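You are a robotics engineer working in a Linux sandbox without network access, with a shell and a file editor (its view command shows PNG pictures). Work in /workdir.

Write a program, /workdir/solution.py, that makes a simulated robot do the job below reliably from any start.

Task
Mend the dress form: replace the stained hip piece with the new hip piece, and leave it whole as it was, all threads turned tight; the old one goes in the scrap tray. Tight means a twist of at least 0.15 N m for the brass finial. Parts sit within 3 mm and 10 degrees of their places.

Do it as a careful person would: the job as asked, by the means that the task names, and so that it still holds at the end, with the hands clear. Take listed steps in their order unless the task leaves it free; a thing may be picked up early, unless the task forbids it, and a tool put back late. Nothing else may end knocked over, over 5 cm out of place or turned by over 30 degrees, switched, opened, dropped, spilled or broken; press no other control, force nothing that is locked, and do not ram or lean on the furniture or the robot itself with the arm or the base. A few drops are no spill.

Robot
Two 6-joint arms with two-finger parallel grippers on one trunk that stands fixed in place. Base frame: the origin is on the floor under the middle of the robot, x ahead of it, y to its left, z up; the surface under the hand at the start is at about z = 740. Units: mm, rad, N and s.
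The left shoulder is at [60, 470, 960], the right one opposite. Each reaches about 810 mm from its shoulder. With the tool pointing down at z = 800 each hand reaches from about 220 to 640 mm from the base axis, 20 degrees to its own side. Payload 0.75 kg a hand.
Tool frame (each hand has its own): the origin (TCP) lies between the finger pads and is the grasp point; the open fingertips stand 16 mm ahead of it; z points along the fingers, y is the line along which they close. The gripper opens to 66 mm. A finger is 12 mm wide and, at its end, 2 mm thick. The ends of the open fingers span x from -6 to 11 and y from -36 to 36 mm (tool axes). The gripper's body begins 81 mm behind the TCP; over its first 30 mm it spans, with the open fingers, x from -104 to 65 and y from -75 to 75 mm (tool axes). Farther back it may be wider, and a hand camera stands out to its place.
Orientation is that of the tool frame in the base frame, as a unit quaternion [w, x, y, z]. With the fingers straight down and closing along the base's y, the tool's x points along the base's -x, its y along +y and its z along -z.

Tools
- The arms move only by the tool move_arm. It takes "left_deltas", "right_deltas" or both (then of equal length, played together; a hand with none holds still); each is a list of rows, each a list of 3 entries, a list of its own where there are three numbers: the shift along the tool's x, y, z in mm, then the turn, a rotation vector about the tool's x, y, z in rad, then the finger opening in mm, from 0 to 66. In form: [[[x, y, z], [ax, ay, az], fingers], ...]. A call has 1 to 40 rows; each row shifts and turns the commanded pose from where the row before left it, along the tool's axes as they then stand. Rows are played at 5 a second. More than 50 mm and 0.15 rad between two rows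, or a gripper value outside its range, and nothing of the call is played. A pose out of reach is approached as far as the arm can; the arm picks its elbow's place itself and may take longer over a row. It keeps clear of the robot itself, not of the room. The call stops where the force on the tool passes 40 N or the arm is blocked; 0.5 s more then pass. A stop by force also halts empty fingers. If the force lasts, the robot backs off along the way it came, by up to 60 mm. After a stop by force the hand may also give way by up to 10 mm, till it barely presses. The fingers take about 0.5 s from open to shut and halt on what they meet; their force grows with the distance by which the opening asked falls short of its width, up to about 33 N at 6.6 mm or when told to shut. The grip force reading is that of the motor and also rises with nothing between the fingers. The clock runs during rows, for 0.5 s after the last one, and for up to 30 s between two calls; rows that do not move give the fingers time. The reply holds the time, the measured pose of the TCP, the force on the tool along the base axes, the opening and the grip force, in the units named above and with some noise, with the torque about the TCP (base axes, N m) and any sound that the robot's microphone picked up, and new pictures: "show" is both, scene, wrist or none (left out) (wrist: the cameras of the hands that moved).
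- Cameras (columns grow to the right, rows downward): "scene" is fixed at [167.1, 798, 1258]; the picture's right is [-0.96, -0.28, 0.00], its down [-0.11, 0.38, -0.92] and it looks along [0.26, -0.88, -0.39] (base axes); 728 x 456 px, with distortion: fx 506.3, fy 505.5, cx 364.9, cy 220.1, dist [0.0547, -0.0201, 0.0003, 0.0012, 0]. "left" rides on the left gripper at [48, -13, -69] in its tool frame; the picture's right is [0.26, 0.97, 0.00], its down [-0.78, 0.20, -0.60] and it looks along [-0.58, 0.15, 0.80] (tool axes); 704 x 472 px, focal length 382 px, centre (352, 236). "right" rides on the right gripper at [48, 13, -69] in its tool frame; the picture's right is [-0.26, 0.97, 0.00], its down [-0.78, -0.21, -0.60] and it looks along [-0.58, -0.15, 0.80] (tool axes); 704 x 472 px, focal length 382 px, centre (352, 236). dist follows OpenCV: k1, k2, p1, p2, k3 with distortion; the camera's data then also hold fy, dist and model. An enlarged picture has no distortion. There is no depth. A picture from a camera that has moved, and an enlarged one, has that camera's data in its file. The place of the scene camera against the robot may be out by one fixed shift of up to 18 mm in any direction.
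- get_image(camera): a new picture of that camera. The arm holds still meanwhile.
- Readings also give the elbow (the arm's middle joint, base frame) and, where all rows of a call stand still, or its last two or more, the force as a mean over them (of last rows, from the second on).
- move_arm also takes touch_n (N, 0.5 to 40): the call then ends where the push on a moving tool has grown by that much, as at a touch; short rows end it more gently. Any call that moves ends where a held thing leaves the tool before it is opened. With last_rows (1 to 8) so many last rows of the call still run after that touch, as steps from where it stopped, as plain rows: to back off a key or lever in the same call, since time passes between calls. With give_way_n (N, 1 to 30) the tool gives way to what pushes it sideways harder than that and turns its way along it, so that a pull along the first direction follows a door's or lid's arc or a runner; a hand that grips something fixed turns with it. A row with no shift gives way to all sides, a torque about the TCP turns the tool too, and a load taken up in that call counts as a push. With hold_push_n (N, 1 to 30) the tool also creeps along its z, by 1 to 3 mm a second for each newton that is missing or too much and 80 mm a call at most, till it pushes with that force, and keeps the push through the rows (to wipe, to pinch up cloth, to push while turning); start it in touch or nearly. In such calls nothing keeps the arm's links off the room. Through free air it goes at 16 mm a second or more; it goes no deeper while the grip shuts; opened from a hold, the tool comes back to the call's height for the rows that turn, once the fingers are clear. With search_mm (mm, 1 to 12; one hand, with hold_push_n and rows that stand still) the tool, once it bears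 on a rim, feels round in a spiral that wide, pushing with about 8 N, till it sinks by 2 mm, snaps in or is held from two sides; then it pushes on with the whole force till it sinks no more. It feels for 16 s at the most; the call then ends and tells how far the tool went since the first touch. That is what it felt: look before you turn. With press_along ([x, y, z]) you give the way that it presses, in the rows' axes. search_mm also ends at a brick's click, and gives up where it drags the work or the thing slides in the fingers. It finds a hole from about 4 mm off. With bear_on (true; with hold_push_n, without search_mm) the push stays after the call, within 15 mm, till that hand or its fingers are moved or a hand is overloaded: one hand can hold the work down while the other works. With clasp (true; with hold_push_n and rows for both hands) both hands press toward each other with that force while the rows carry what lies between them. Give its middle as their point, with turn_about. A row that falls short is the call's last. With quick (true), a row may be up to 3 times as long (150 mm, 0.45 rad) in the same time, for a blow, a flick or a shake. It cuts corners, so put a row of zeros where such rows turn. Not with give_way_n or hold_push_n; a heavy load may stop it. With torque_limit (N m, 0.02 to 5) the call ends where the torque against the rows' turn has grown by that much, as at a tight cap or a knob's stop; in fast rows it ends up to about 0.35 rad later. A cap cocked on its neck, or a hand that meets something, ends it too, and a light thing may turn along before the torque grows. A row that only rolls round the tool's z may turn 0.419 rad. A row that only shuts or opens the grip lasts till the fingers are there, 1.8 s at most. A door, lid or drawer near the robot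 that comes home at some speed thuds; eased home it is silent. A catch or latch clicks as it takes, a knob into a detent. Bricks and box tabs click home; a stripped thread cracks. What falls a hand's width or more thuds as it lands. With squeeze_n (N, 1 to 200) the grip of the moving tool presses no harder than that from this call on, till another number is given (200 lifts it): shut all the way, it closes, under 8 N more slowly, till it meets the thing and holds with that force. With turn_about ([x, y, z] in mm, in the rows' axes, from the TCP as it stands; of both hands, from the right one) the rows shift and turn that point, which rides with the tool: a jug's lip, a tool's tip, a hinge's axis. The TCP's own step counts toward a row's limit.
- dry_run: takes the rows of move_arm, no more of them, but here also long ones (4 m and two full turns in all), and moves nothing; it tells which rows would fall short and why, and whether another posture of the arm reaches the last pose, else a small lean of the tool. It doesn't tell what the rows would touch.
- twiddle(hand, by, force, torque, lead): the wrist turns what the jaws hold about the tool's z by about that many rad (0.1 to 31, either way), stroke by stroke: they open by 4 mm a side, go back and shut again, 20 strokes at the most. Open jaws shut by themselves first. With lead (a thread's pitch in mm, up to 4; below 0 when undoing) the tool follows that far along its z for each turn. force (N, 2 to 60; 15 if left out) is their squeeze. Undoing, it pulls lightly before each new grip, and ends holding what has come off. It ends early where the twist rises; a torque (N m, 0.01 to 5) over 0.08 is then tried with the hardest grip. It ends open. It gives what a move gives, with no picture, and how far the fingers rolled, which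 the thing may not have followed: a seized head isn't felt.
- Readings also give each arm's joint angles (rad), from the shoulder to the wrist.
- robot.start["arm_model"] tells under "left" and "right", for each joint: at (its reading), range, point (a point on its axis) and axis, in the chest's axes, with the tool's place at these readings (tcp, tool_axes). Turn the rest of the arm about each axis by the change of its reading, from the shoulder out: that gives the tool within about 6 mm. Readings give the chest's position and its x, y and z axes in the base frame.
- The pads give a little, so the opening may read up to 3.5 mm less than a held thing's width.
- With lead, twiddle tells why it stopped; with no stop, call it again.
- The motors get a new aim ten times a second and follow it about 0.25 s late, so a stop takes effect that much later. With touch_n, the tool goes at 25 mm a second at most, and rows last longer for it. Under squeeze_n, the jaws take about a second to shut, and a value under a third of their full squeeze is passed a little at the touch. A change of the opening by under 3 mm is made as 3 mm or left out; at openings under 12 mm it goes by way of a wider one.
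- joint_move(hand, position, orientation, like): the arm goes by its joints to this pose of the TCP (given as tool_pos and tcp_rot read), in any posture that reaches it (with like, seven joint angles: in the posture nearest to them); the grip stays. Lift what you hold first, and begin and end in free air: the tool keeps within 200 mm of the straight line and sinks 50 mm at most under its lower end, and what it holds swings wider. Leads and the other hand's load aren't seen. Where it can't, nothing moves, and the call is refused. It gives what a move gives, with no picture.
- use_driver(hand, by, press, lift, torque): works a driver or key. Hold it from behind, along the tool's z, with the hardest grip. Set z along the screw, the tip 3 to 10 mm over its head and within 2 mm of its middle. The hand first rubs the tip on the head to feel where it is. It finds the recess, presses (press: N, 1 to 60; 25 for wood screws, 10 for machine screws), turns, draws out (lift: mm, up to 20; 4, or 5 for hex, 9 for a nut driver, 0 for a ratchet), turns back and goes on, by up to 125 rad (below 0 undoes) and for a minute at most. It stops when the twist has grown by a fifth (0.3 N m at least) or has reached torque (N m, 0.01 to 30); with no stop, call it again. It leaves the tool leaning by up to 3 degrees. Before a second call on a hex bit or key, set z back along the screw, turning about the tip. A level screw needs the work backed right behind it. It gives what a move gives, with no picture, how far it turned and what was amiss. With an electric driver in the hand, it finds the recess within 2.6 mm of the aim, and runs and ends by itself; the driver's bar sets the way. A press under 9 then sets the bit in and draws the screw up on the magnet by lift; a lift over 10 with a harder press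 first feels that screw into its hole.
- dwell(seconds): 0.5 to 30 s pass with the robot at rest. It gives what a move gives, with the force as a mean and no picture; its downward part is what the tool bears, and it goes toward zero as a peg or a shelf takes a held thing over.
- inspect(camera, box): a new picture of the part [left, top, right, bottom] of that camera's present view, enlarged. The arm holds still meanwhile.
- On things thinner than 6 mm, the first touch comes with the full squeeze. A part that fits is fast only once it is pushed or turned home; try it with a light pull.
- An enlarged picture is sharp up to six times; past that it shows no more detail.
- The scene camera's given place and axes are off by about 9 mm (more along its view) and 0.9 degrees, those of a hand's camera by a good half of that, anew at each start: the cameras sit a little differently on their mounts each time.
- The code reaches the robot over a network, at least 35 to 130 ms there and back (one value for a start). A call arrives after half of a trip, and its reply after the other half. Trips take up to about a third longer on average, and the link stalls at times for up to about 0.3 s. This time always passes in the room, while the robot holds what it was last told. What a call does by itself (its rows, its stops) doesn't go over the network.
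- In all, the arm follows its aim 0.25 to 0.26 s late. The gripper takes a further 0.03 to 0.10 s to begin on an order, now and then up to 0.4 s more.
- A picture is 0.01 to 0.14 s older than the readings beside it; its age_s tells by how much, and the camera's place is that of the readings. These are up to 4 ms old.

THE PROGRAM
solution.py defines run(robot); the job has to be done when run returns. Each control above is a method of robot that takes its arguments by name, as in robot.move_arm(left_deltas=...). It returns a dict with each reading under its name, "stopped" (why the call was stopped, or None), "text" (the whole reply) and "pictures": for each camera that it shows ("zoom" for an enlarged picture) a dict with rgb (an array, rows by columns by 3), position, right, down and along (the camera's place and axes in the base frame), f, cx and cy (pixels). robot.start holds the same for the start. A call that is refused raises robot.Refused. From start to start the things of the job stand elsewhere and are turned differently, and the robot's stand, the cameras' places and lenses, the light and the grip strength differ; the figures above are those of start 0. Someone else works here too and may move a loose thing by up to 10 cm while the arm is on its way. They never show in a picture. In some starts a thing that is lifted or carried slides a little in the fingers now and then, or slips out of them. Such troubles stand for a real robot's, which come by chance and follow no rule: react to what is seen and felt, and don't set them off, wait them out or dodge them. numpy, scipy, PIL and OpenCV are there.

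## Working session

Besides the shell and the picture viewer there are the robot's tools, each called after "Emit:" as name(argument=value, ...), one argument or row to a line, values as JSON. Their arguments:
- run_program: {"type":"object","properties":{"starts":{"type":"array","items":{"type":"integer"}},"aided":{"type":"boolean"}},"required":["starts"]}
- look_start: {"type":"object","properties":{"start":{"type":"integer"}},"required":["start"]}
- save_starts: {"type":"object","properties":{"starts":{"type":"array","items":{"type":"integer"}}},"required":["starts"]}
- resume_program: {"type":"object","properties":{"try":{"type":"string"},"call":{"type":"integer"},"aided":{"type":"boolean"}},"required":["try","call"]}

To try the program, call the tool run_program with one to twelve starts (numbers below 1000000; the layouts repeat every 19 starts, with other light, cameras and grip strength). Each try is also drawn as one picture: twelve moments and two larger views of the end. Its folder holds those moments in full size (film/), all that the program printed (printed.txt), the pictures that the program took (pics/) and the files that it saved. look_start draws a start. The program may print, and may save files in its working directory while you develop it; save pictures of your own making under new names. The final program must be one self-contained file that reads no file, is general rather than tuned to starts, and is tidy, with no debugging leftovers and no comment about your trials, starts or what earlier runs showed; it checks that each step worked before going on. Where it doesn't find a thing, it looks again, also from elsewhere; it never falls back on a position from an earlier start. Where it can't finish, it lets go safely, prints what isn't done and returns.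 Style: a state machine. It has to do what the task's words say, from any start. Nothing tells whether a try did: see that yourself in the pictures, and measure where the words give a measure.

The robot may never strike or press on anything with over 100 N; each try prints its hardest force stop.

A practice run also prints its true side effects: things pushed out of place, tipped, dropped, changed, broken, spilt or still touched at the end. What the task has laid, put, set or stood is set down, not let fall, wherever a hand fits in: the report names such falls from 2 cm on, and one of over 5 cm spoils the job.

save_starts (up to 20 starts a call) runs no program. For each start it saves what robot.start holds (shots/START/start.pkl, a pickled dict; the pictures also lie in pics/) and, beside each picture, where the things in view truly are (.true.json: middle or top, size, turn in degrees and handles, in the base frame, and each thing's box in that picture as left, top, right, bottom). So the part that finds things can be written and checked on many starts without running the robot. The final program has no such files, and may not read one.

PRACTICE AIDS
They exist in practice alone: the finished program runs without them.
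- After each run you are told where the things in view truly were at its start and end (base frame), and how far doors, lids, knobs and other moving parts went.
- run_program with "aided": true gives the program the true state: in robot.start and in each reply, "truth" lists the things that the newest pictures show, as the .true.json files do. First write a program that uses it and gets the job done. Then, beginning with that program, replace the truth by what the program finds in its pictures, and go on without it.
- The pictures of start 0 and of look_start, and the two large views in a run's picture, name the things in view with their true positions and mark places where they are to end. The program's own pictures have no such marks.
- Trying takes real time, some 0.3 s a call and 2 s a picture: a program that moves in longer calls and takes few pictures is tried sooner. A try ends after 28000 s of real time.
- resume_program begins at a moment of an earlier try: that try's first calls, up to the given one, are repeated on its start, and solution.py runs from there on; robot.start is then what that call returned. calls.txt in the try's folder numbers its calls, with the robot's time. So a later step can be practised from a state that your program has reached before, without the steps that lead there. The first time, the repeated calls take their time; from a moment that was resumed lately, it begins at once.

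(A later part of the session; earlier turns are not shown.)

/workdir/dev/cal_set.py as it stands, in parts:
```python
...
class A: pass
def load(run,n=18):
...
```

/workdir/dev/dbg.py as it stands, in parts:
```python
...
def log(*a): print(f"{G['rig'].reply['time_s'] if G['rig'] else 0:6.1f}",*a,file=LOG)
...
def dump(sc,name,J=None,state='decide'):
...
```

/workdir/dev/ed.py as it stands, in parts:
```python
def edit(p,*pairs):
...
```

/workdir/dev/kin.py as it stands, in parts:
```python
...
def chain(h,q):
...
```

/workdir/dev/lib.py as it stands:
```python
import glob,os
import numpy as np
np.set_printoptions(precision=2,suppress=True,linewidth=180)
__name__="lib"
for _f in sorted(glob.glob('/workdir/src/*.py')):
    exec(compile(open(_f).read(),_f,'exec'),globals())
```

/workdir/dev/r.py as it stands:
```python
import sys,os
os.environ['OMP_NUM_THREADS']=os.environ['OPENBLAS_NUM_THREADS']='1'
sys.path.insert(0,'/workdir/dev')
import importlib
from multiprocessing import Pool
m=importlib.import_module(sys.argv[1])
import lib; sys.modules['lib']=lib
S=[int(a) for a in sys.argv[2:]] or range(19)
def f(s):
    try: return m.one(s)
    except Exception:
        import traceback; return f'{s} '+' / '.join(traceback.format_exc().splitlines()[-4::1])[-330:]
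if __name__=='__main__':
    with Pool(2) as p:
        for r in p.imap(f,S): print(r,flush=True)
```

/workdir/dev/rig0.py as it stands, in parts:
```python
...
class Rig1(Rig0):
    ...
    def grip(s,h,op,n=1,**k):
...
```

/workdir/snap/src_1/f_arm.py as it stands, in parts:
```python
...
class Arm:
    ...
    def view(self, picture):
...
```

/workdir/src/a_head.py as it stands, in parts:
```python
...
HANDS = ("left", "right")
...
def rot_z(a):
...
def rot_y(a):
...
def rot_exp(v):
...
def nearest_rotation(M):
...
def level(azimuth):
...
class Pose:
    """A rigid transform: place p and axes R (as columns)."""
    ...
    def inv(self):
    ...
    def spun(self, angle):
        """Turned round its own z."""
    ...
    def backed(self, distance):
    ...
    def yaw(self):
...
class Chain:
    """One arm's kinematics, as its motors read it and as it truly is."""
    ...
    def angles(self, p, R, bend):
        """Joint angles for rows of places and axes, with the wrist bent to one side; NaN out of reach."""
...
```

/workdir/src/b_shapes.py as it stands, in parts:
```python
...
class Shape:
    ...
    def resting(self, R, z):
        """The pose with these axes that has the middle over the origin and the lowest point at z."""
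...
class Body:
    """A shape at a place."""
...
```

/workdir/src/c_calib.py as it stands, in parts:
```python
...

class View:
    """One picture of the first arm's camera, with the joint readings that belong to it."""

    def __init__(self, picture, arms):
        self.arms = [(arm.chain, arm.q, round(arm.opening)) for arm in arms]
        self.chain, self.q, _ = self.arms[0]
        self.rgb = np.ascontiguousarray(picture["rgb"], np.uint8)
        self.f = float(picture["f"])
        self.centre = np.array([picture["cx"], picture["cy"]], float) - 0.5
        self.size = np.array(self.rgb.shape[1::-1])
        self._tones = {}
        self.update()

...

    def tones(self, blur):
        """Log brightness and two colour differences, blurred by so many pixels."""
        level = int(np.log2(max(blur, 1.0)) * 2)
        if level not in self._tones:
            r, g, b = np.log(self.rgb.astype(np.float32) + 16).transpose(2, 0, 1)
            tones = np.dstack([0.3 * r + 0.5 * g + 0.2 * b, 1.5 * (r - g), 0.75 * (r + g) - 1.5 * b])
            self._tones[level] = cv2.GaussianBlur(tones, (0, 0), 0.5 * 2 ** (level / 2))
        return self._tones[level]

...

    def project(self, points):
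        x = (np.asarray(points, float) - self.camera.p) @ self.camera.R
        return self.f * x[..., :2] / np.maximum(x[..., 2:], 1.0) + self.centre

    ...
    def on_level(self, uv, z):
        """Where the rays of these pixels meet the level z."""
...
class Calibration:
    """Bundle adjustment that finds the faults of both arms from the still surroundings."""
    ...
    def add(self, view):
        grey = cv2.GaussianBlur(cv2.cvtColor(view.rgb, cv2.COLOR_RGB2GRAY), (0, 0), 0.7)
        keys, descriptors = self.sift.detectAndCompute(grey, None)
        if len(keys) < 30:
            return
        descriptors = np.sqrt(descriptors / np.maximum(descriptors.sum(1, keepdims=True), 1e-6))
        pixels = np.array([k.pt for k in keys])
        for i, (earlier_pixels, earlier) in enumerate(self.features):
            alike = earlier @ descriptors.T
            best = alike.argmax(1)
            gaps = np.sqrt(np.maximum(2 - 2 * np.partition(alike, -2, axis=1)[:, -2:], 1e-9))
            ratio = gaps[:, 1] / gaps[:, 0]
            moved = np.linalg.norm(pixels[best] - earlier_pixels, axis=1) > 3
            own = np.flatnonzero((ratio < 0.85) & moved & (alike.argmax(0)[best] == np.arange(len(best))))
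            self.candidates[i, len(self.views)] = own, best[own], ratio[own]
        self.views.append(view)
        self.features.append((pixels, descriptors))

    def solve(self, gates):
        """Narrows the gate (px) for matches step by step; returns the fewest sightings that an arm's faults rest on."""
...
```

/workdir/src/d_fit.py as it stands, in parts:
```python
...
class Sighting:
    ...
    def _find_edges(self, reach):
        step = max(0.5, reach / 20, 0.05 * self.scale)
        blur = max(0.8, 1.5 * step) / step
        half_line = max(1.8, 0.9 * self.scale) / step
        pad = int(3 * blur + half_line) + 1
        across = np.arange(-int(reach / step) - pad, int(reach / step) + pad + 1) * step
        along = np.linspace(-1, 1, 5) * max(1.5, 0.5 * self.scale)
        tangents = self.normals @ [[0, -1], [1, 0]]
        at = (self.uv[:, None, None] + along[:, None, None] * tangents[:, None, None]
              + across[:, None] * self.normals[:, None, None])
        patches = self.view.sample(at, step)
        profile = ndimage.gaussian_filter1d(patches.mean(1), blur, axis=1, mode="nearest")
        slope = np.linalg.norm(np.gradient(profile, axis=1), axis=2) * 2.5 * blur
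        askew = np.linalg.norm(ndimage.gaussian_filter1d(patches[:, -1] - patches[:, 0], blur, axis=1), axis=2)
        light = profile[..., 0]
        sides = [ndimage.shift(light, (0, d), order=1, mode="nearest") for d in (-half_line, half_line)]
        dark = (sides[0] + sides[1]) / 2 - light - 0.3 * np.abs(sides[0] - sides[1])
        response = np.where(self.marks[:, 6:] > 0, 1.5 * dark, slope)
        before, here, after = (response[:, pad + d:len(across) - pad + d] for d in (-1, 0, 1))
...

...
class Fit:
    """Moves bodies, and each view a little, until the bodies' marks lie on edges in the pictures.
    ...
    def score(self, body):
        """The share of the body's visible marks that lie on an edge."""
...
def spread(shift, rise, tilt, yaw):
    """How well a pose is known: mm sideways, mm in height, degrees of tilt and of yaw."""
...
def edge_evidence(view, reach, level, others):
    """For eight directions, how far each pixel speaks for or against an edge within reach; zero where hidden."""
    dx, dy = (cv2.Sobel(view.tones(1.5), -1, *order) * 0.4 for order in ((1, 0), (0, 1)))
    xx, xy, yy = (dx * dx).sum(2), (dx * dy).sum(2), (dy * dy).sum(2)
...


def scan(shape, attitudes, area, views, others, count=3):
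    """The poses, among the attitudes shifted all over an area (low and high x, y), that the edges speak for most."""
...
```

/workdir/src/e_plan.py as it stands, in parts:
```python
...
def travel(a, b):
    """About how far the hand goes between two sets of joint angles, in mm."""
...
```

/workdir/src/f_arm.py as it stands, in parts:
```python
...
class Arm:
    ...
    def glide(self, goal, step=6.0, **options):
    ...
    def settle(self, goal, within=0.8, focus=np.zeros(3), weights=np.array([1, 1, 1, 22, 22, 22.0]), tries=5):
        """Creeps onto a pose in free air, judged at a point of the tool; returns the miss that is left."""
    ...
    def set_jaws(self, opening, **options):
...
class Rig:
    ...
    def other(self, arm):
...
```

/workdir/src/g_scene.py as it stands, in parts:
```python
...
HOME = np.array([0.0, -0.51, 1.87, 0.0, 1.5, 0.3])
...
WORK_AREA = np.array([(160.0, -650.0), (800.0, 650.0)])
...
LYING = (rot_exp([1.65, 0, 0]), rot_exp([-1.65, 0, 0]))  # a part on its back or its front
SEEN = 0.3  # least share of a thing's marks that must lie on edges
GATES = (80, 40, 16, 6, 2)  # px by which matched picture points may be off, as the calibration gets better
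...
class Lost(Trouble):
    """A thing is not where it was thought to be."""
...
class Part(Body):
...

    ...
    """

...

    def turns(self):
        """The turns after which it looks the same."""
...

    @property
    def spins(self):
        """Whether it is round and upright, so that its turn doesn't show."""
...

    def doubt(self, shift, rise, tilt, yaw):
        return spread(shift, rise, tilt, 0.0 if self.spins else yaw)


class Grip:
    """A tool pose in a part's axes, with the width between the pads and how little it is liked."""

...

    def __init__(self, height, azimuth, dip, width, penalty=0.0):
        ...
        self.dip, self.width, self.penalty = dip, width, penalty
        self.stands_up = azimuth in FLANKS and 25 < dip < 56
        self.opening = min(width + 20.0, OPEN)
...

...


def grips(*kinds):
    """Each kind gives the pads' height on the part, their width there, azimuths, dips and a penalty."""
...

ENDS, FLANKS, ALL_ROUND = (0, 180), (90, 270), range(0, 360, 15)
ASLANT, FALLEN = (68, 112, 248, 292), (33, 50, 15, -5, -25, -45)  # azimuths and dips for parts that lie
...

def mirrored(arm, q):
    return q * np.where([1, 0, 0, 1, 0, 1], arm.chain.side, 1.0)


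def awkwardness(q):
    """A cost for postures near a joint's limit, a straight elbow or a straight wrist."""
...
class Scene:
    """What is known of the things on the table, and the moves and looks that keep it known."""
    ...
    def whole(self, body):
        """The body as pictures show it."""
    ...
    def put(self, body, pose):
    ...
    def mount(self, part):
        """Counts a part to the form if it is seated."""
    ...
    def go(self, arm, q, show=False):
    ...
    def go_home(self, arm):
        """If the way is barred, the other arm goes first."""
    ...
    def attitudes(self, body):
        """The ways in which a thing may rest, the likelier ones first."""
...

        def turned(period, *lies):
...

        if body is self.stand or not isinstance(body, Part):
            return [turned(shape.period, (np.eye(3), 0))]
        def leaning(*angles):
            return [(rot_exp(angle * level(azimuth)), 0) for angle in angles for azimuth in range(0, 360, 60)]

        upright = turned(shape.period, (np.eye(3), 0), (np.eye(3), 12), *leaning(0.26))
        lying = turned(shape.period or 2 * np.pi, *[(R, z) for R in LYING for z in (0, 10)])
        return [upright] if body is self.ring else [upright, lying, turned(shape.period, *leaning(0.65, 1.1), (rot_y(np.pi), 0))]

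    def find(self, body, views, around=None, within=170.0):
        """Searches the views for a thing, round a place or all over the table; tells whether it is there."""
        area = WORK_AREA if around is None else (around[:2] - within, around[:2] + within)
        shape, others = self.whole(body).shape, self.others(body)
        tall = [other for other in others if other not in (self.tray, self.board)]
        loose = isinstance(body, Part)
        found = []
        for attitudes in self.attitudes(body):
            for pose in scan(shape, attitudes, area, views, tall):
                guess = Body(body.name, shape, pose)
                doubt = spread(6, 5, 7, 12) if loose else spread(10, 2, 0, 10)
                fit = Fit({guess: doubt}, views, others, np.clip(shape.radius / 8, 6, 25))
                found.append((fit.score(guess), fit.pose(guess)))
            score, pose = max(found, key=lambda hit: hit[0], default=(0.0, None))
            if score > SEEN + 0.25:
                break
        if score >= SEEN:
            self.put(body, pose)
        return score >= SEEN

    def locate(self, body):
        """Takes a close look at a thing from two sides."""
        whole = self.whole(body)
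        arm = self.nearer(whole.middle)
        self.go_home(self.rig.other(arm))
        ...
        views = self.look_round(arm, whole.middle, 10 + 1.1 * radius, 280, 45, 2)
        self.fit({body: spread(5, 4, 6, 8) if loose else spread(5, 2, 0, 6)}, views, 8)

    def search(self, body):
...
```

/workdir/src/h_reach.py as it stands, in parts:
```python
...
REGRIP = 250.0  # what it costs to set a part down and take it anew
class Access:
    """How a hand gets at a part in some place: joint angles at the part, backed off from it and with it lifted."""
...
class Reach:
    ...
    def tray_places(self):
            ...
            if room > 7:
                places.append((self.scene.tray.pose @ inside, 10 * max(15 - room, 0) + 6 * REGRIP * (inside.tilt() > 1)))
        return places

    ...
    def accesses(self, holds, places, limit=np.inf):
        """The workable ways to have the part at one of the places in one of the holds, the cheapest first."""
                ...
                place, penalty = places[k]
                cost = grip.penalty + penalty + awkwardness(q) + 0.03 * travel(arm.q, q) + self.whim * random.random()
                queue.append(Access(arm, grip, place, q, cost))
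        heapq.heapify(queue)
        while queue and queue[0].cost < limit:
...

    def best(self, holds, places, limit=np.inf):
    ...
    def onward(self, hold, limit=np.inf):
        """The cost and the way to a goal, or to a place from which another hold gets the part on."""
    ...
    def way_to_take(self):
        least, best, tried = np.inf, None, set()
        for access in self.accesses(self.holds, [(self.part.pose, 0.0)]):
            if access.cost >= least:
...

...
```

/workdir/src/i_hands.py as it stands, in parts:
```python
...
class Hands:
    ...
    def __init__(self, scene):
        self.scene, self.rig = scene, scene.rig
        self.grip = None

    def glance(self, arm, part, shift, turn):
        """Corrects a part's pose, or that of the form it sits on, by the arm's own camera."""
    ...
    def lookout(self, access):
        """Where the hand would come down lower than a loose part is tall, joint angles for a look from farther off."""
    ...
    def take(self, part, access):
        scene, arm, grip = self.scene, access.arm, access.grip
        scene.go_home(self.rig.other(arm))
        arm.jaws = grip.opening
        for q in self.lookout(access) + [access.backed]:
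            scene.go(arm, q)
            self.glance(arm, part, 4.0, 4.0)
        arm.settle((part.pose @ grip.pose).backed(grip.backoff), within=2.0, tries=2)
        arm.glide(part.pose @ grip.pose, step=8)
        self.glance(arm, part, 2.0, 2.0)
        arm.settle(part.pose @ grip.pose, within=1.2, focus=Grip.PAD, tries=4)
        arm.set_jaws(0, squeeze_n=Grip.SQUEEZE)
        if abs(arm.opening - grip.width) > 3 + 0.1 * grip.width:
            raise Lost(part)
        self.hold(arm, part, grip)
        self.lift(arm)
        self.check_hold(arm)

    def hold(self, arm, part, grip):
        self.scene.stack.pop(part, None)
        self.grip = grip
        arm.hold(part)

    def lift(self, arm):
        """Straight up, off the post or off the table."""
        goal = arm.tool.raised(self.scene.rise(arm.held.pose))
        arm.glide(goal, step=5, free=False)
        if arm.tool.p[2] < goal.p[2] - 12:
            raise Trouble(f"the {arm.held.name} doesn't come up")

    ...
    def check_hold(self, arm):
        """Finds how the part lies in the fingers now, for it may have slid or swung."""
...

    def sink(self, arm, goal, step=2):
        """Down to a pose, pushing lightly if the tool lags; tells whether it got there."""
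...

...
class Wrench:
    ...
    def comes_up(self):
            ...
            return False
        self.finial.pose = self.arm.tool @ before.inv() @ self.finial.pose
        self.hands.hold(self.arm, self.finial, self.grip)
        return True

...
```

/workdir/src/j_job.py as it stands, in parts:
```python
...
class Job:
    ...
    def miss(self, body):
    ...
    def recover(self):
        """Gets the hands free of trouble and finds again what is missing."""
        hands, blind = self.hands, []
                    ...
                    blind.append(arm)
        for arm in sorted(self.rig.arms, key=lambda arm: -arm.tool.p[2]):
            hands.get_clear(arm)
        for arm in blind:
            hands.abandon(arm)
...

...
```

View /workdir/v/a.jpg

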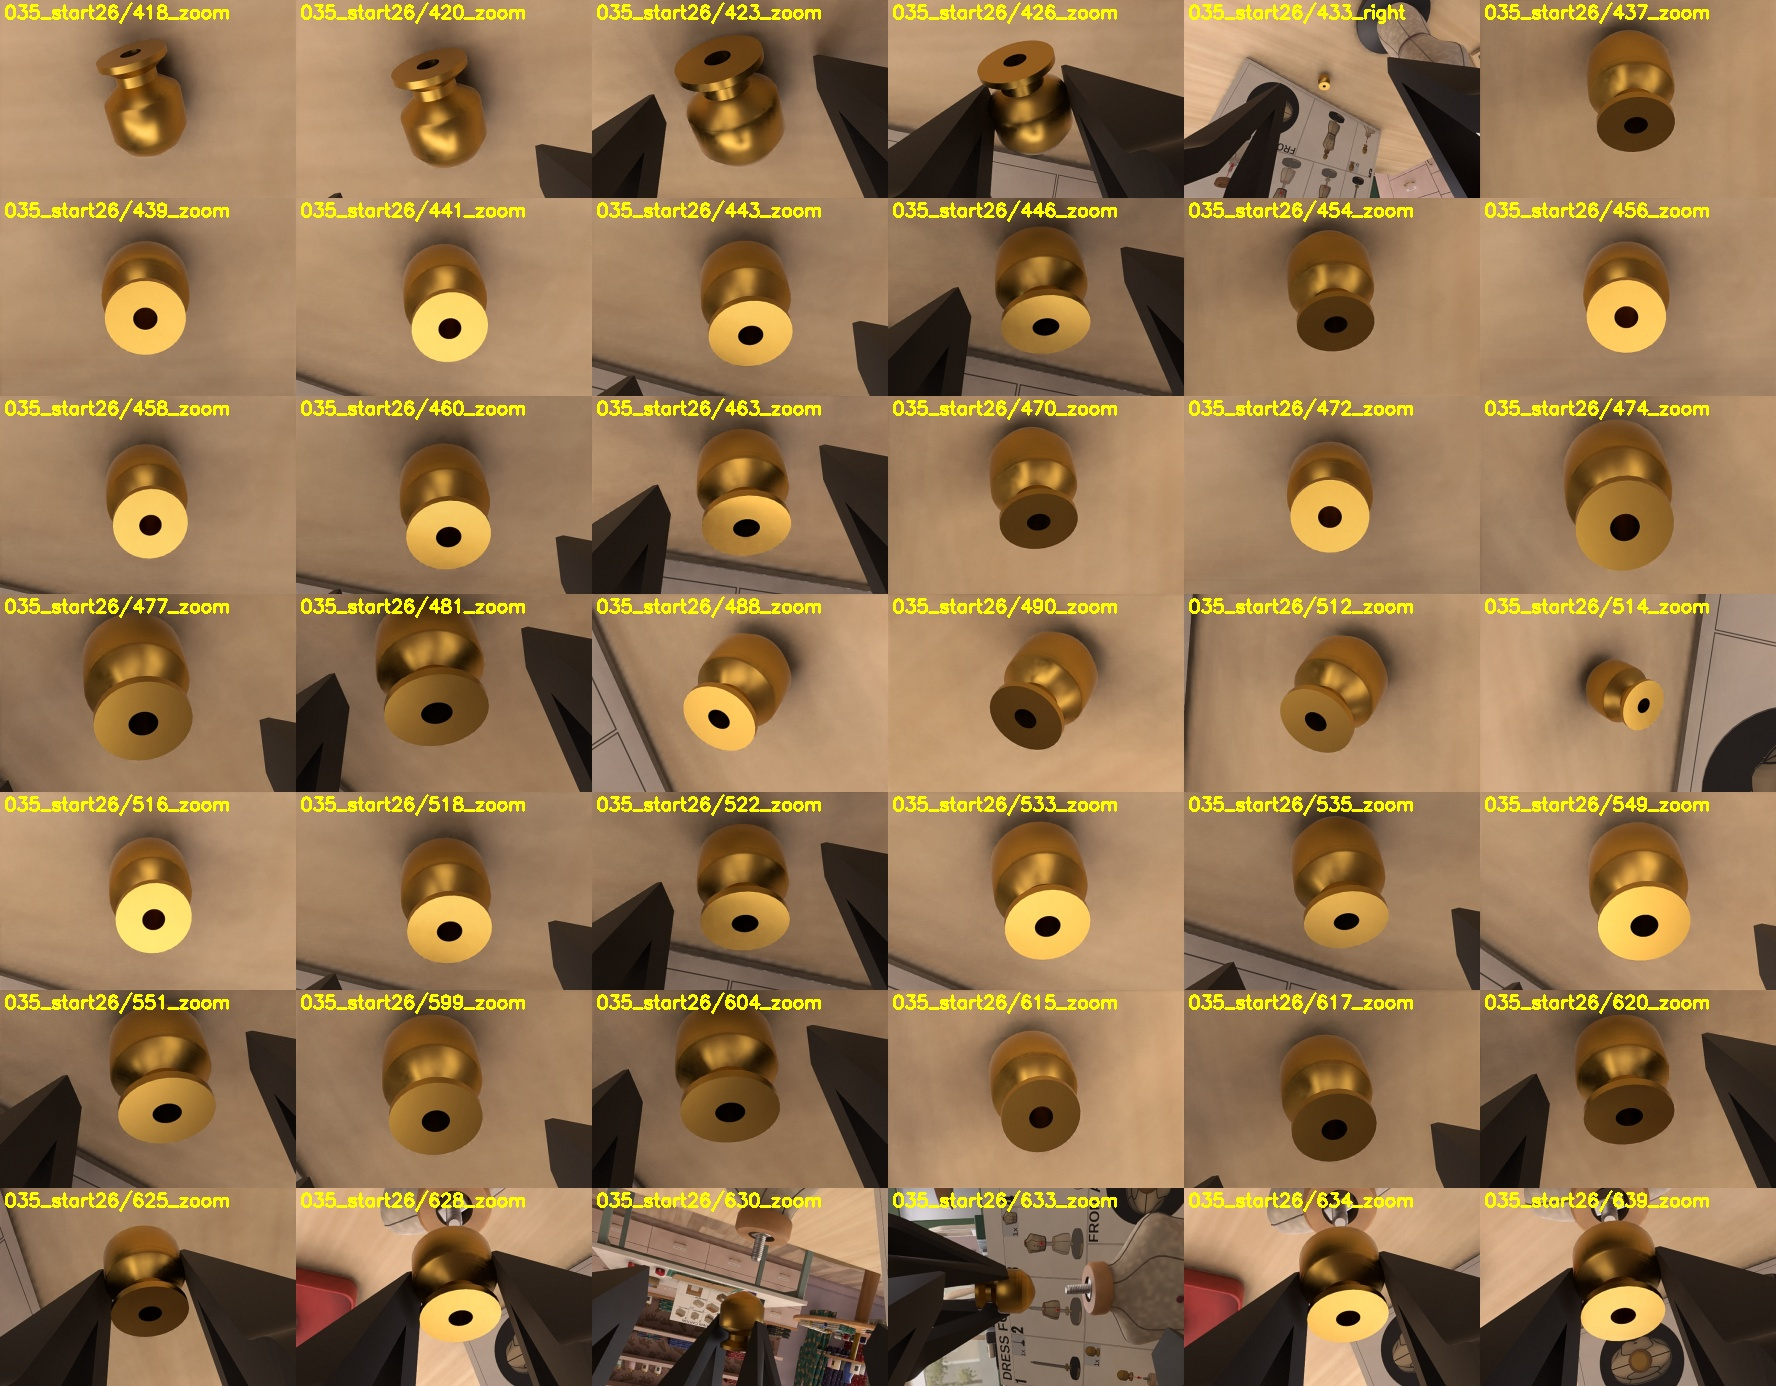

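```bash
cd /workdir; cp -r src snap/src_8; cat dev/ed.py; cd dev; python3 - <<'E'
from ed import edit
edit('src/c_calib.py',
('''class View:
    """One picture of the first arm's camera, with the joint readings that belong to it."""
''','''class Image:
    """The pixels of a picture."""

    LOG = np.log(np.arange(256, dtype=np.float32) + 16)
    MIX = np.array([[0.3, 0.5, 0.2], [1.5, -1.5, 0.0], [0.75, 0.75, -1.5]])

    def __init__(self, rgb):
        self.rgb = np.ascontiguousarray(rgb, np.uint8)

    def tones(self, blur):
        """Log brightness and two colour differences, blurred by about so many pixels."""
        return self._tones(int(np.log2(max(blur, 1.0)) * 2))

    @functools.lru_cache(maxsize=10)
    def _tones(self, level):
        return cv2.GaussianBlur(cv2.transform(cv2.LUT(self.rgb, self.LOG), self.MIX), (0, 0), 0.5 * 2 ** (level / 2))

    def sample(self, uv, blur):
        flat = uv.reshape(-1, uv.shape[-2], 2).astype(np.float32)
        values = cv2.remap(self.tones(blur), flat, None, cv2.INTER_LINEAR, borderMode=cv2.BORDER_REPLICATE)
        return values.reshape(*uv.shape[:-1], 3)


class View:
    """One picture of the first arm's camera, with the joint readings that belong to it."""
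'''),
('''        self.rgb = np.ascontiguousarray(picture["rgb"], np.uint8)
''','''        self.image = Image(picture["rgb"])
'''),
('''        self.size = np.array(self.rgb.shape[1::-1])
        self._tones = {}
''','''        self.size = np.array(self.image.rgb.shape[1::-1])
'''),
(('''    def tones(self, blur):
        """Log brightness and two colour differences, blurred by so many''','''    def project(self, points):'''),''),
('cv2.cvtColor(view.rgb,','cv2.cvtColor(view.image.rgb,'))
edit('src/d_fit.py',('self.view.sample(at, step)','self.view.image.sample(at, step)'),('view.tones(1.5)','view.image.tones(1.5)'))
E
sed -n 25,62p ../src/c_calib.py; sed -i 's/v\.rgb\[/v.image.rgb[/' dbg.py dv.py; sed -i 's/print(sum(len(v._tones).*//' t_mem.py; OMP_NUM_THREADS=1 python3 t_mem.py
```

```text
def edit(p,*pairs):
    p='/workdir/'+p;s=open(p).read()
    for a,b in pairs:
        if isinstance(a,tuple):
            i=s.index(a[0]);j=s.index(a[1],i) if a[1] else len(s);s=s[:i]+b+s[j:]
        else:
            assert a in s,(p,a);s=s.replace(a,b)
    open(p,'w').write(s)
        return values.reshape(*uv.shape[:-1], 3)


class View:
    """One picture of the first arm's camera, with the joint readings that belong to it."""

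    def __init__(self, picture, arms):
        self.arms = [(arm.chain, arm.q, round(arm.opening)) for arm in arms]
        self.chain, self.q, _ = self.arms[0]
        self.image = Image(picture["rgb"])
        self.f = float(picture["f"])
        self.centre = np.array([picture["cx"], picture["cy"]], float) - 0.5
        self.size = np.array(self.image.rgb.shape[1::-1])
        self.update()

    def update(self):
        self.camera = self.chain.camera_pose(self.q)
        self.hands = [Body("hand", hand_shape(opening, chain is not self.chain), chain.true_pose(q))
                      for chain, q, opening in self.arms]

    def nudged(self, nudge):
        view = copy.copy(self)
        view.camera = self.camera.nudged(nudge)
        return view

    def project(self, points):
        x = (np.asarray(points, float) - self.camera.p) @ self.camera.R
        return self.f * x[..., :2] / np.maximum(x[..., 2:], 1.0) + self.centre

    def depth(self, points):
        return (np.asarray(points, float) - self.camera.p) @ self.camera.R[:, 2]

    def rays(self, uv):
        x = (np.asarray(uv, float) - self.centre) / self.f
        return unit(np.concatenate([x, np.ones_like(x[..., :1])], -1) @ self.camera.R.T)

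    def on_level(self, uv, z):
        """Where the rays of these pixels meet the level z."""
start 10 peak 10
imports 82 peak 82
views 111 peak 110
add 180 peak 216
solve 187 peak 216
scene 187 peak 216
True 6
leaflet 204 peak 256
True 8
stand 211 peak 259
True 3
scrap tray 214 peak 261
True 4
spare part board 214 peak 261
True 5
new hip piece 214 peak 261
add 207 peak 278
solve 220 peak 278
face 225 peak 278
fits 225 peak 278
table 222 peak 278
```

```bash
cd /workdir/dev; cat > pv.py <<'E'
"views of any run's saved pictures (calibrated again from its survey)"
from cal_set import *
def chains(run):
    f=f'/workdir/dev/faults_{run}.pkl'
    ref=sorted(glob.glob(f'/workdir/runs/{run}/s[0-9]*.pkl'))
    k=int(run.split('start')[1]);st=pickle.load(open(f'/workdir/shots/{k%19}/start.pkl','rb'))
    if ref:
        D=pickle.load(open(ref[-1],'rb'));F=[d['faults'] for d in D['arms']];st=D['start']
    elif os.path.exists(f): F=pickle.load(open(f,'rb'))
    else:
        V,C,_=load(run,18);cal=Calibration(C)
        for v in V: cal.add(v)
        print(cal.solve(GATES));F=[c.faults for c in C];pickle.dump(F,open(f,'wb'))
    C={h:Chain(h,st) for h in HANDS}
    for h,x in zip(HANDS,F): C[h].faults=x
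    return C
def view(run,n,hand,C,bend=1,opening=66):
    f=glob.glob(f'/workdir/runs/{run}/pics/{n:03d}_*.json')[0];p=json.load(open(f));p['rgb']=cv2.imread(f[:-4]+'png')[...,::-1]
    a,o=A(),A();a.chain=C[hand];o.chain=C['left' if hand=='right' else 'right'];a.opening=opening;o.opening=66;o.q=mirrored(o,HOME)
    tool=Pose(p['position'],nearest_rotation(np.transpose([p[k] for k in('right','down','along')])))@a.chain.mount.inv()
    a.q=a.chain.angles(tool.p[None],tool.R[None],bend)[0]
    return View(p,[a,o])
E
cat > t_att.py <<'E'
from pv import *
run='035_start26';C=chains(run)
class Rg: arms=[]
sc=Scene(Rg);sc.floor=740
fin=sc.finial;sc.stack={};sh=fin.shape
ims=[]
for a,b in [(437,439),(454,456),(470,472),(488,490),(512,514),(529,531),(543,545),(593,595),(611,613)]:
    V=[view(run,n,'right',C) for n in (a,b)]
    out=[]
    for tilt in (0,15,95,112,133,156,180):
        att=[sh.resting(rot_z(y)@rot_exp([np.radians(tilt),0,0]),sc.floor) for y in np.arange(0,6.28 if tilt%180 else .1,0.35)]
        mid=V[0].on_level(V[0].size/2,753)[:2];best=(0,None)
        t=time.time()
        for pose in scan(sh,att,(mid-25,mid+25),V,[]):
            g=Body('f',sh,pose);f=Fit({g:spread(6,5,7,12)},V,[],6)
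            if f.score(g)>best[0]: best=(f.score(g),f.pose(g))
        out.append(f"{tilt}: {best[0]:.2f} t{best[1].tilt():.0f} z{best[1](sh.middle)[2]:.0f}" if best[1] else f'{tilt}: -')
    print(a,' | '.join(out),f'{time.time()-t:.1f}s')
E
OMP_NUM_THREADS=1 python3 t_att.py
```

```text
1802
437 0: 0.25 t5 z760 | 15: 0.30 t3 z765 | 95: 0.18 t99 z758 | 112: 0.15 t115 z757 | 133: 0.11 t128 z757 | 156: 0.59 t178 z759 | 180: 0.65 t179 z760 0.2s
454 0: 0.25 t5 z760 | 15: 0.29 t3 z765 | 95: 0.17 t98 z757 | 112: 0.13 t116 z752 | 133: 0.13 t130 z756 | 156: 0.62 t179 z760 | 180: 0.66 t179 z759 0.2s
470 0: 0.25 t6 z759 | 15: 0.29 t3 z764 | 95: 0.19 t98 z757 | 112: 0.15 t115 z756 | 133: 0.12 t131 z756 | 156: 0.41 t172 z759 | 180: 0.66 t179 z759 0.2s
488 0: 0.14 t5 z757 | 15: 0.16 t8 z757 | 95: 0.18 t97 z756 | 112: 0.11 t98 z762 | 133: 0.16 t131 z758 | 156: 0.58 t178 z759 | 180: 0.66 t179 z760 0.2s
512 0: 0.17 t4 z757 | 15: 0.26 t5 z762 | 95: 0.14 t96 z756 | 112: 0.14 t97 z760 | 133: 0.28 t135 z755 | 156: 0.41 t176 z758 | 180: 0.48 t180 z759 0.2s
529 0: 0.23 t5 z760 | 15: 0.28 t3 z765 | 95: 0.18 t98 z758 | 112: 0.15 t115 z758 | 133: 0.16 t130 z758 | 156: 0.38 t169 z760 | 180: 0.66 t179 z759 0.2s
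543 0: 0.25 t5 z759 | 15: 0.20 t3 z764 | 95: 0.13 t100 z757 | 112: 0.15 t115 z757 | 133: 0.12 t130 z756 | 156: 0.55 t179 z759 | 180: 0.63 t179 z759 0.2s
593 0: 0.25 t5 z760 | 15: 0.25 t5 z764 | 95: 0.20 t98 z758 | 112: 0.17 t121 z750 | 133: 0.17 t134 z756 | 156: 0.60 t178 z759 | 180: 0.67 t179 z759 0.2s
611 0: 0.24 t2 z758 | 15: 0.31 t3 z765 | 95: 0.17 t95 z757 | 112: 0.16 t112 z754 | 133: 0.18 t135 z754 | 156: 0.38 t168 z759 | 180: 0.66 t179 z759 0.2s
```

```bash
cd /workdir/dev; python3 - <<'E'
from ed import edit
edit('src/g_scene.py',
(('''    @property
    def spins(self):''','''class Grip:'''),'''    def doubt(self, shift, rise, tilt, yaw):
        """The turn of a round part on its end doesn't show, and is left alone."""
        return spread(shift, rise, tilt, yaw if self.shape.period or abs(self.pose.R[2, 2]) < 0.85 else 0.0)


'''),
('self.stands_up = azimuth in FLANKS and 25 < dip < 56','self.stands_up = azimuth % 180 == 90 and 25 < dip < 56'),
(('''ENDS, FLANKS, ALL_ROUND''','''def mirrored('''),'''# Grips that a part's symmetry repeats are listed once. The dearer ones are for parts that have fallen over.
FALLEN = (33, 50, 15, -5, -25, -48)
HIP_GRIPS = grips((30, 53, [0], (33, 28, 39), 0), (48, 46, [0], (20, 47, 14, 53), 60), (38, 50, [0], (60, 75, 90), 40),
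                  (56, 60, [90], FALLEN, 1000), (56, 58, [68, 112], FALLEN, 1100))
BUST_GRIPS = grips((13, 43, [0, 180], (38, 44), 0), (13, 44, [0, 180], (51, 58), 100),
                   (13, 61, [90, 270], FALLEN, 1000), (13, 60, [68, 112, 248, 292], FALLEN, 1100))
RING_GRIPS = grips((8, 30.5, [90], [90], 0), (9.3, 30.5, [90], [72], 10), (10, 30.5, [90], [62], 30),
                   (7, 30.5, [90], FALLEN, 1000))
FINIAL_GRIPS = grips((16.5, 24, [90], (90, 72, 62), 0), (16.5, 24, [90], (*FALLEN, -135), 400))


'''),
(('''        if body is self.stand or not isinstance(body, Part):
            return [turned''','''    def locate('''),'''        def leaning(*angles):
            return [(rot_exp(angle * level(azimuth)), 0) for angle in angles for azimuth in range(0, 360, 60)]

        if not isinstance(self.whole(body), Part):
            return [turned(shape.period, (np.eye(3), 0))]
        upright = turned(shape.period, (np.eye(3), 0), (np.eye(3), 12), *leaning(0.26))
        lying = turned(shape.period or np.pi, *[(R, z) for R in LYING for z in (0, 10)])
        capsized = [] if body is self.ring else turned(shape.period, (rot_y(np.pi), 0), (rot_y(np.pi), 12))
        return [upright, lying, capsized + turned(shape.period, *leaning(0.65, 1.1))]

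    def find(self, body, views, around=None, within=170.0):
        """Searches the views for a thing, round a place or all over the table; tells whether it is there."""
        area = WORK_AREA if around is None else (around[:2] - within, around[:2] + within)
        shape, others = self.whole(body).shape, self.others(body)
        tall = [other for other in others if other not in (self.tray, self.board)]
        doubt = spread(6, 5, 7, 12) if isinstance(self.whole(body), Part) else spread(10, 2, 0, 10)
        scans = (scan(shape, attitudes, area, views, tall) for attitudes in self.attitudes(body))
        best, found = SEEN, None
        for poses in itertools.chain([[body.pose]] if body.pose else [], scans):
            for pose in poses:
                guess = Body(body.name, shape, pose)
                fit = Fit({guess: doubt}, views, others, np.clip(shape.radius / 8, 6, 25))
                if fit.score(guess) > best:
                    best, found = fit.score(guess), fit.pose(guess)
            if best > CLEARLY_SEEN:
                break
        if found:
            self.put(body, found)
        return bool(found)

'''),
('''        """Takes a close look at a thing from two sides."""''','''        """Takes a close look at a thing from two sides, which also settles how a loose part lies."""'''),
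('''        self.fit({body: spread(5, 4, 6, 8) if loose else spread(5, 2, 0, 6)}, views, 8)
''','''        if loose and not self.find(body, views, whole.middle, radius):
            raise Lost(body)
        self.fit({body: spread(5, 4, 6, 8) if loose else spread(5, 2, 0, 6)}, views, 8)
'''),
('SEEN = 0.3  # least share of a thing\'s marks that must lie on edges','SEEN, CLEARLY_SEEN = 0.3, 0.55  # shares of a thing\'s marks that lie on edges'),
)
edit('src/h_reach.py',
('''                places.append((self.scene.tray.pose @ inside, 10 * max(15 - room, 0) + 6 * REGRIP * (inside.tilt() > 1)))
''','''                penalty = 10 * max(15 - room, 0) + np.hypot(x, y) + 6 * REGRIP * (inside.tilt() > 1)
                places.append((self.scene.tray.pose @ inside, penalty))
'''),
('''                cost = grip.penalty + penalty + awkwardness(q) + 0.03 * travel(arm.q, q) + self.whim * random.random()
                queue.append(Access(arm, grip, place, q, cost))
''','''                askew = abs(place.R[2] @ grip.pose.R[:, 1])
                cost = grip.penalty + penalty + 400 * askew + awkwardness(q) + 0.03 * travel(arm.q, q)
                queue.append(Access(arm, grip, place, q, cost + self.whim * random.random()))
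'''),
(('''        for access in self.accesses(self.holds, [(self.part.pose, 0.0)]):''','''                if way:'''),
'''        for access in self.accesses(self.holds, [(self.part.pose.spun(turn), 0.0) for turn in self.part.turns()]):
            if access.cost >= least:
                break
            hold = access.arm, access.grip
            if hold not in tried:
                tried.add(hold)
                cost, way = self.onward(hold, least - access.cost)
'''),
)
edit('src/i_hands.py',
('''        self.grip = None

    def glance''','''        self.grip, self.fumbles = None, 0

    def glance'''),
(('''        scene, arm, grip = self.scene, access.arm, access.grip
        scene.go_home''','''    def lift('''),'''        scene, arm, grip = self.scene, access.arm, access.grip
        turn = (part.pose.inv() @ access.place).yaw()

        def at_part():
            return part.pose.spun(turn) @ grip.pose

        scene.go_home(self.rig.other(arm))
        arm.jaws = grip.opening
        for q in self.lookout(access) + [access.backed]:
            scene.go(arm, q)
            self.glance(arm, part, 4.0, 4.0)
        arm.settle(at_part().backed(grip.backoff), within=2.0, tries=2)
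        arm.glide(at_part(), step=8)
        self.glance(arm, part, 2.0, 2.0)
        arm.settle(at_part(), within=1.2, focus=Grip.PAD, tries=4)
        arm.set_jaws(0, squeeze_n=Grip.SQUEEZE)
        if abs(arm.opening - grip.width) > 3 + 0.1 * grip.width:
            raise Lost(part)
        self.hold(arm, part, part.pose.spun(turn), grip)
        self.lift(arm)
        self.check_hold(arm)

    def hold(self, arm, part, pose, grip):
        self.scene.stack.pop(part, None)
        part.pose, self.grip, self.fumbles = pose, grip, 0
        arm.hold(part)

'''),
('''        self.finial.pose = self.arm.tool @ before.inv() @ self.finial.pose
        self.hands.hold(self.arm, self.finial, self.grip)
''','''        self.hands.hold(self.arm, self.finial, self.arm.tool @ before.inv() @ self.finial.pose, self.grip)
'''),
)
edit('src/j_job.py',
(('''        """Gets the hands free of trouble and finds again what is missing."""''','''        for arm in sorted(self.rig.arms'''),
'''        """Gets the hands clear, puts down what is held badly and finds again what is missing."""
        hands, unsure = self.hands, []
        for arm in self.rig.arms:
            if arm.held:
                self.miss(arm.held)
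                if not hands.holds_well(arm):
                    unsure.append(arm)
'''),
('for arm in blind:','for arm in unsure:'))
edit('src/i_hands.py',
('''    def sink(self, arm''','''    def holds_well(self, arm):
        """After trouble: tells whether the part shows in the fingers and this hold hasn't failed too often."""
        self.fumbles += 1
        try:
            self.check_hold(arm)
        except Lost:
            return False
        return self.fumbles < 3

    def sink(self, arm'''))
E
grep -n "spins\|FLANKS\|ALL_ROUND\|ENDS" ../src/*.py *.py | head; cat t_plan.py t_lie.py
```

```text
"plans the whole job offline on true poses"
from dv import *
class Rob:
    Refused=ValueError
    def __init__(s,k): s.start=pickle.load(open(f'/workdir/shots/{k}/start.pkl','rb'))
def mk(s):
    D=pickle.load(open(f'/workdir/dev/cal_{s}.pkl','rb'));T=D['truth']
    J=Job(Rob(s));sc=J.scene
    for a,v in zip(J.rig.arms,D['views']): a.chain.faults=v.chain.faults;a.q=mirrored(a,HOME)
    def P(n): t=T[n];return Pose(t['centre'][:2]+[t['foot_top_z'][0]],rot_z(np.radians(t['yaw'])))
    sc.put(sc.stand,P('dress form stand'));sc.tray.pose=P('scrap tray');sc.board.pose=P('spare part board')
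    fn=f'/workdir/dev/found_{s}.pkl'
    if not os.path.exists(fn):
        for v in D['views']: v._tones={}
        sc.find(sc.leaflet,D['views']);sc.find(sc.new,D['views'],sc.board.pose.p,135);pickle.dump((sc.leaflet.pose,sc.new.pose),open(fn,'wb'))
    sc.leaflet.pose,sc.new.pose=pickle.load(open(fn,'rb'))
    fn=f'/workdir/dev/top_{s}.pkl'
    if not os.path.exists(fn):
        for v in D['views']: v._tones={}
        sc.find_table(D['views']);pickle.dump(sc.table_top,open(fn,'wb'))
    sc.table_top=pickle.load(open(fn,'rb'))
    return J
def one(s):
    J=mk(s);sc=J.scene;o=f'{s} {np.int32(sc.table_top).ravel()}';t0=time.time()
    w=Wrench(J.hands);w.choose_sweep();sc.stack.pop(sc.finial);o+=f' turn {w.arm.hand[0]} dip{w.grip.dip} {w.high-w.low:.0f}'
    for k in range(11):
        st=J.decide()
        if st is not State.TAKE: break
        t=time.time();part=J.part;a=Reach(sc,part).way_to_take()
        sc.stack.pop(part,None)
        g1=a.cost
        a.arm.q=a.q;a.arm.hold(part);a.arm.q=a.lifted
        b=Reach(sc,part).way_to_put(a.arm,a.grip);a.arm.held=None;part.pose=b.place;a.arm.q=mirrored(a.arm,HOME)
        g2=b.cost
        if sc.on_post(b.place): sc.mount(part)
        dip=np.degrees(np.arcsin(-a.grip.pose.R[2,2]))
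        o+=f" |{part.name[:3]} {a.arm.hand[0]}{dip:.0f} {g1:.0f}>{g2:.0f} {'P' if sc.on_post(b.place) else 'T' if sc.in_tray(part) else np.int32(b.place.p[:2])}"+(f' {time.time()-t:.0f}s' if time.time()-t>4 else '')
    return o+f' {st.name} {time.time()-t0:.0f}s'
"plans for parts that lie at random places"
from t_plan import *
def advance(J,until):
    sc=J.scene;o=''
    for k in range(12):
        if J.decide() is not State.TAKE or until(J): return o
        part=J.part;a=Reach(sc,part).way_to_take();sc.stack.pop(part,None)
        a.arm.q=mirrored(a.arm,HOME)
        if sc.route(a.arm,a.backed) is None: o+='NOROUTE'
        a.arm.q=a.q;a.arm.hold(part);a.arm.q=a.lifted
        b=Reach(sc,part).way_to_put(a.arm,a.grip);a.arm.held=None;part.pose=b.place;a.arm.q=mirrored(a.arm,HOME)
        if sc.on_post(b.place): sc.mount(part)
        o+=f" {a.arm.hand[0]}{a.grip.dip}>{'P' if sc.on_post(b.place) else 'T' if sc.in_tray(part) else 'S'}{'l'*int(part.pose.tilt()>30)}"
    return o+' LOOP'
def one(s):
    J=mk(s);sc=J.scene;sc.stack.pop(sc.finial);rng=np.random.default_rng(s);out=[]
    for part in (sc.old,sc.new,sc.bust,sc.finial):
        advance(J,lambda J:J.part is part and (part is sc.old or not sc.on_post(sc.old.pose)))
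        keep=({b:b.pose for b in sc.bodies},dict(sc.stack))
        for k in range(2):
            sc.stack.pop(part,None)
            while 1:
                p=np.r_[sc.stand.pose.p[:2]+rng.normal(0,[100,200]),0]
                part.pose=part.shape.resting(rot_z(rng.random()*6.28)@LYING[rng.integers(2)],sc.floor).shifted(p)
                if sc.table_top[0][0]+40<p[0]<700 and abs(p[1])<480 and min(b.distance(part.corners).min() for b in sc.others(part))>3: break
            t=time.time()
            try: o=advance(J,lambda J:J.part is not part)
            except Trouble as e: o=' FAIL'
            near=min((b.distance(part.corners).min(),b.name) for b in sc.others(part))
            out.append(f'{part.name[:3]}{np.int32(p[:2])}{o}'+(f' ({near[1][:5]} {near[0]:.0f})' if 'FAIL' in o else '')+(f' {time.time()-t:.0f}s' if time.time()-t>10 else ''))
            for b in sc.bodies: b.pose=keep[0][b]
            sc.stack=dict(keep[1])
    return f'{s} '+' | '.join(out)
```

```bash
cd /workdir/dev; python3 - <<'E'
from ed import edit
edit('dev/t_plan.py',('a.arm.q=a.q;a.arm.hold(part)','part.pose=a.place;a.arm.q=a.q;a.arm.hold(part)'))
edit('dev/t_lie.py',('a.arm.q=a.q;a.arm.hold(part)','part.pose=a.place;a.arm.q=a.q;a.arm.hold(part)'),
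('for part in (sc.old,sc.new,sc.bust,sc.finial):','for part in (sc.old,sc.new,sc.bust,sc.ring,sc.finial):'),
('for k in range(2):','for k in range(4 if part is sc.finial else 1):'),
('@LYING[rng.integers(2)]','@(rot_y(np.pi) if k>1 else LYING[rng.integers(2)])'))
E
time python3 r.py t_plan 2>&1 | cut -c1-330; time python3 r.py t_lie 0 1 2 3 4 5 6 7 8 9 | cut -c1-420
```

```text
0 [ 168 -592  932  628] turn l dip80 160 |fin l72 31>133 [440 418] |nec l72 29>247 [288 -76] |bus r44 35>213 [ 554 -228] |sta r33 164>18 T |new l47 217>92 P |bus r44 37>22 P |nec l72 57>18 P |fin l72 26>26 P TIGHTEN 8s
1 [ 166 -697  934  526] turn r dip90 210 |fin r72 27>111 [440   0] |nec r90 18>149 [ 516 -456] |bus r38 17>239 [ 478 -190] |sta r33 19>11 T |new l47 179>357 P |bus r38 33>10 P |nec r90 29>14 P |fin r72 35>21 P TIGHTEN 5s
2 [ 196 -649  970  578] turn l dip72 160 |fin r72 33>153 [ 402 -418] |nec l72 31>178 [516 418] |bus r38 29>231 [ 554 -456] |sta r33 88>20 T |new l33 23>16 P |bus r38 26>14 P |nec l72 47>26 P |fin r72 25>30 P TIGHTEN 9s
3 [ 195 -638  968  587] turn r dip80 160 |fin r72 31>136 [ 554 -418] |nec l62 67>143 [516  76] |bus l44 38>235 [326 418] |sta r33 99>18 T |new l33 25>55 P |bus l44 38>35 P |nec l62 76>51 P |fin r72 27>22 P TIGHTEN 10s
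4 [ 203 -647  977  579] turn l dip90 210 |fin l72 32>83 [554 152] |nec r72 37>98 [516 -76] |bus r38 22>220 [ 516 -190] |sta r33 23>17 T |new l33 20>11 P |bus r38 28>10 P |nec r72 60>19 P |fin l72 32>17 P TIGHTEN 4s
5 [ 194 -547  969  680] turn l dip72 140 |fin l72 33>155 [440 190] |nec r72 32>182 [ 554 -418] |bus r38 181>273 [ 402 -418] |sta r33 97>12 T |new l33 55>636 [326 152] |new r20 106>92 P |bus r38 23>178 P |nec r72 48>25 P |fin l72 28>21 P TIGHTEN 10s
6 [ 208 -641  979  583] turn l dip90 210 |fin l90 20>73 [478 114] |nec r72 35>95 [440 -38] |bus l38 19>240 [554 190] |sta r33 47>14 T |new l33 21>11 P |bus l38 25>11 P |nec r72 54>17 P |fin l90 28>9 P TIGHTEN 5s
7 [ 201 -745  966  476] turn r dip90 200 |fin r90 22>155 [ 516 -190] |nec r90 22>181 [288   0] |bus l38 70>226 [554 342] |sta r33 40>15 T |new l90 158>504 [402 380] |new l33 19>89 P |bus l38 24>59 P |nec r90 38>6 P |fin r90 22>6 P TIGHTEN 8s
8 [ 248 -648  933  575] turn l dip72 140 |fin l72 33>144 [364 -38] |nec l72 30>229 [326  76] |bus r38 57>301 [ 554 -456] |sta r33 82>18 T |new l33 24>10 P |bus r38 24>49 P |nec l72 52>19 P |fin l72 35>16 P TIGHTEN 7s
9 [ 169 -488  937  735] turn l dip80 160 |fin l72 30>97 [554 266] |nec l72 29>211 [326  38] |bus l58 128>492 [554 418] |sta l20 259>103 T |new l53 208>497 P |bus l58 130>120 P |nec l72 53>17 P |fin l72 29>17 P TIGHTEN 8s
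10 [ 193 -537  962  686] turn l dip80 180 |fin l72 31>70 [326  38] |nec l72 28>162 [326 -76] |bus l38 18>298 [554 456] |sta l33 20>554 [440 -38] |sta r39 46>25 T |new l33 36>16 P |bus l38 23>11 P |nec l72 64>18 P |fin l72 32>17 P TIGHTEN 8s
11 [ 195 -544  965  680] turn l dip72 160 |fin r72 46>154 [ 554 -380] |nec r72 36>189 [ 326 -418] |bus l38 24>317 [288 114] |sta r20 235>93 T |new l33 157>62 P |bus l38 25>8 P |nec r72 47>36 P |fin r72 27>35 P TIGHTEN 9s
12 [ 167 -489  929  730] turn l dip90 200 |fin l90 15>118 [554 380] |nec l72 23>152 [440   0] |bus r38 27>179 [ 516 -304] |sta r33 39>22 T |new l33 26>11 P |bus r38 28>15 P |nec l72 60>24 P |fin l90 19>14 P TIGHTEN 4s
13 [ 184 -600  960  627] turn l dip90 200 |fin l90 21>67 [478 114] |nec l90 21>114 [516 266] |bus r44 37>217 [ 288 -114] |sta r33 81>21 T |new l47 257>182 P |bus r44 35>20 P |nec l90 32>9 P |fin l90 26>8 P TIGHTEN 6s
14 [ 203 -641  967  580] turn l dip72 120 |fin l72 33>93 [326 114] |nec l72 32>171 [326   0] |bus r44 34>163 [ 554 -380] |sta r47 114>84 T |new l33 23>27 P |bus r44 35>24 P |nec l72 54>19 P |fin l72 29>23 P TIGHTEN 7s
15 [ 241 -539 1020  690] turn l dip90 210 |fin l72 29>75 [364   0] |nec l90 22>198 [326 114] |bus l38 18>310 [364 228] |sta l20 80>306 T |new l33 31>16 P |bus l38 27>12 P |nec l90 33>11 P |fin l72 33>16 P TIGHTEN 4s
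16 [ 199 -645  964  576] turn l dip72 120 |fin l72 32>73 [326  76] |nec l72 31>215 [364 152] |bus r44 175>188 [ 554 -418] |sta r39 349>37 T |new l90 184>820 [288 -38] |new r39 43>333 P |bus r44 34>163 P |nec l72 50>23 P |fin l72 30>20 P TIGHTEN 8s
17 [ 248 -706  923  523] turn r dip72 120 |fin r72 33>102 [ 554 -190] |nec r72 31>224 [326   0] |bus l38 24>296 [440 418] |sta r33 21>13 T |new l33 43>30 P |bus l38 24>15 P |nec r72 54>16 P |fin r72 31>17 P TIGHTEN 4s
18 [ 254 -690  911  530] turn r dip72 120 |fin r72 33>108 [ 554 -380] |nec r72 32>157 [ 364 -152] |bus l44 93>232 [554  76] |sta l39 339>530 [402   0] |sta r33 36>9 T |new l39 88>327 P |bus l44 61>73 P |nec r72 50>23 P |fin r72 27>22 P TIGHTEN 9s
0 sta[340 -60] r15>T | new[506 294] l33>P | bus[474 -62] r-25>Sl r33>S r44>P | nec[449 194] l33>P | fin[500 -44] r33>P | fin[ 614 -165] r33>P | fin[433 377] l-48>Sl l33>P | fin[645 349] l-48>Sl l33>P
1 sta[342  58] l15>S r75>T | new[398 -16] l15>S r39>P | bus[259  13] l-5>Sl l33>S l58>P | nec[ 229 -157] r-5>P | fin[ 311 -207] FAIL (scrap 9) | fin[397 -41] r-5>P | fin[257  69] l-48>Sl l33>P | fin[ 399 -110] r-48>Sl r33>P
2 sta[546 229] l-5>Sl l33>T | new[444  57] l15>P | bus[445 412] l15>P | nec[474 145] l-5>P | fin[ 290 -214] r15>P | fin[479 207] l15>P | fin[488  18] l-48>Sl l33>P | fin[289 130] l-48>Sl l33>P
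3 sta[ 322 -136] r-25>Tl | new[523 -97] r-48>Sl r15>P | bus[582  51] l-25>Sl l33>S l44>P | nec[398 118] l15>P | fin[437  76] l33>P | fin[ 332 -391] r15>P | fin[ 498 -146] r-48>Sl r33>P | fin[502 -19] l-48>Sl l33>P
4 sta[536 101] FAIL (finia 5) | new[ 346 -138] r-5>Sl r33>P | bus[358 187] l33>S l38>P | nec[308 -83] r-5>P | fin[328 -19] r-5>P | fin[247 312] l33>P | fin[ 500 -117] r-48>Sl r33>P | fin[584  10] l-48>Sl l33>P
5 sta[508  29] l15>T | new[316 157] l15>P | bus[ 271 -183] r33>S r38>P | nec[ 415 -338] r33>P | fin[332 -89] r-5>P | fin[296 -26] r-5>P | fin[ 466 -391] r-48>Sl r33>P | fin[284  14] l-48>Sl l33>P
6 sta[397 427] l33>S r60>T | new[421 431] l33>P | bus[ 430 -109] r33>P | nec[ 327 -100] r-5>P | fin[276 289] l-5>P | fin[331 421] l33>P | fin[362  91] l-48>Sl r33>P | fin[ 290 -228] r-48>Sl l33>P
7 sta[403  60] l33>S r39>T | new[ 512 -240] r15>P | bus[251  92] r33>P | nec[341 321] l33>P | fin[413  36] l-25>P | fin[338 -38] l-48>Sl l33>P | fin[ 273 -237] r-48>Sl r33>P | fin[531  58] l-48>Sl l33>P
8 sta[ 303 -185] r-5>Tl | new[566 273] l15>P | bus[411 204] l33>S l44>P | nec[393  21] l-5>P | fin[ 502 -245] r-5>P | fin[295 392] l-5>P | fin[632 393] l-48>Sl l33>P | fin[ 575 -104] r-48>Sl r33>P
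9 sta[549 153] l-5>Tl | new[428 260] l15>P | bus[366 130] l33>P | nec[320  64] l15>P | fin[355 210] l33>P | fin[604 387] l33>P | fin[484 -16] FAIL (scrap 35) | fin[466 477] l-48>Sl l33>P
real	1m10.025s
user	2m12.126s
sys	0m0.282s

real	1m45.037s
user	3m16.244s
sys	0m0.184s
```

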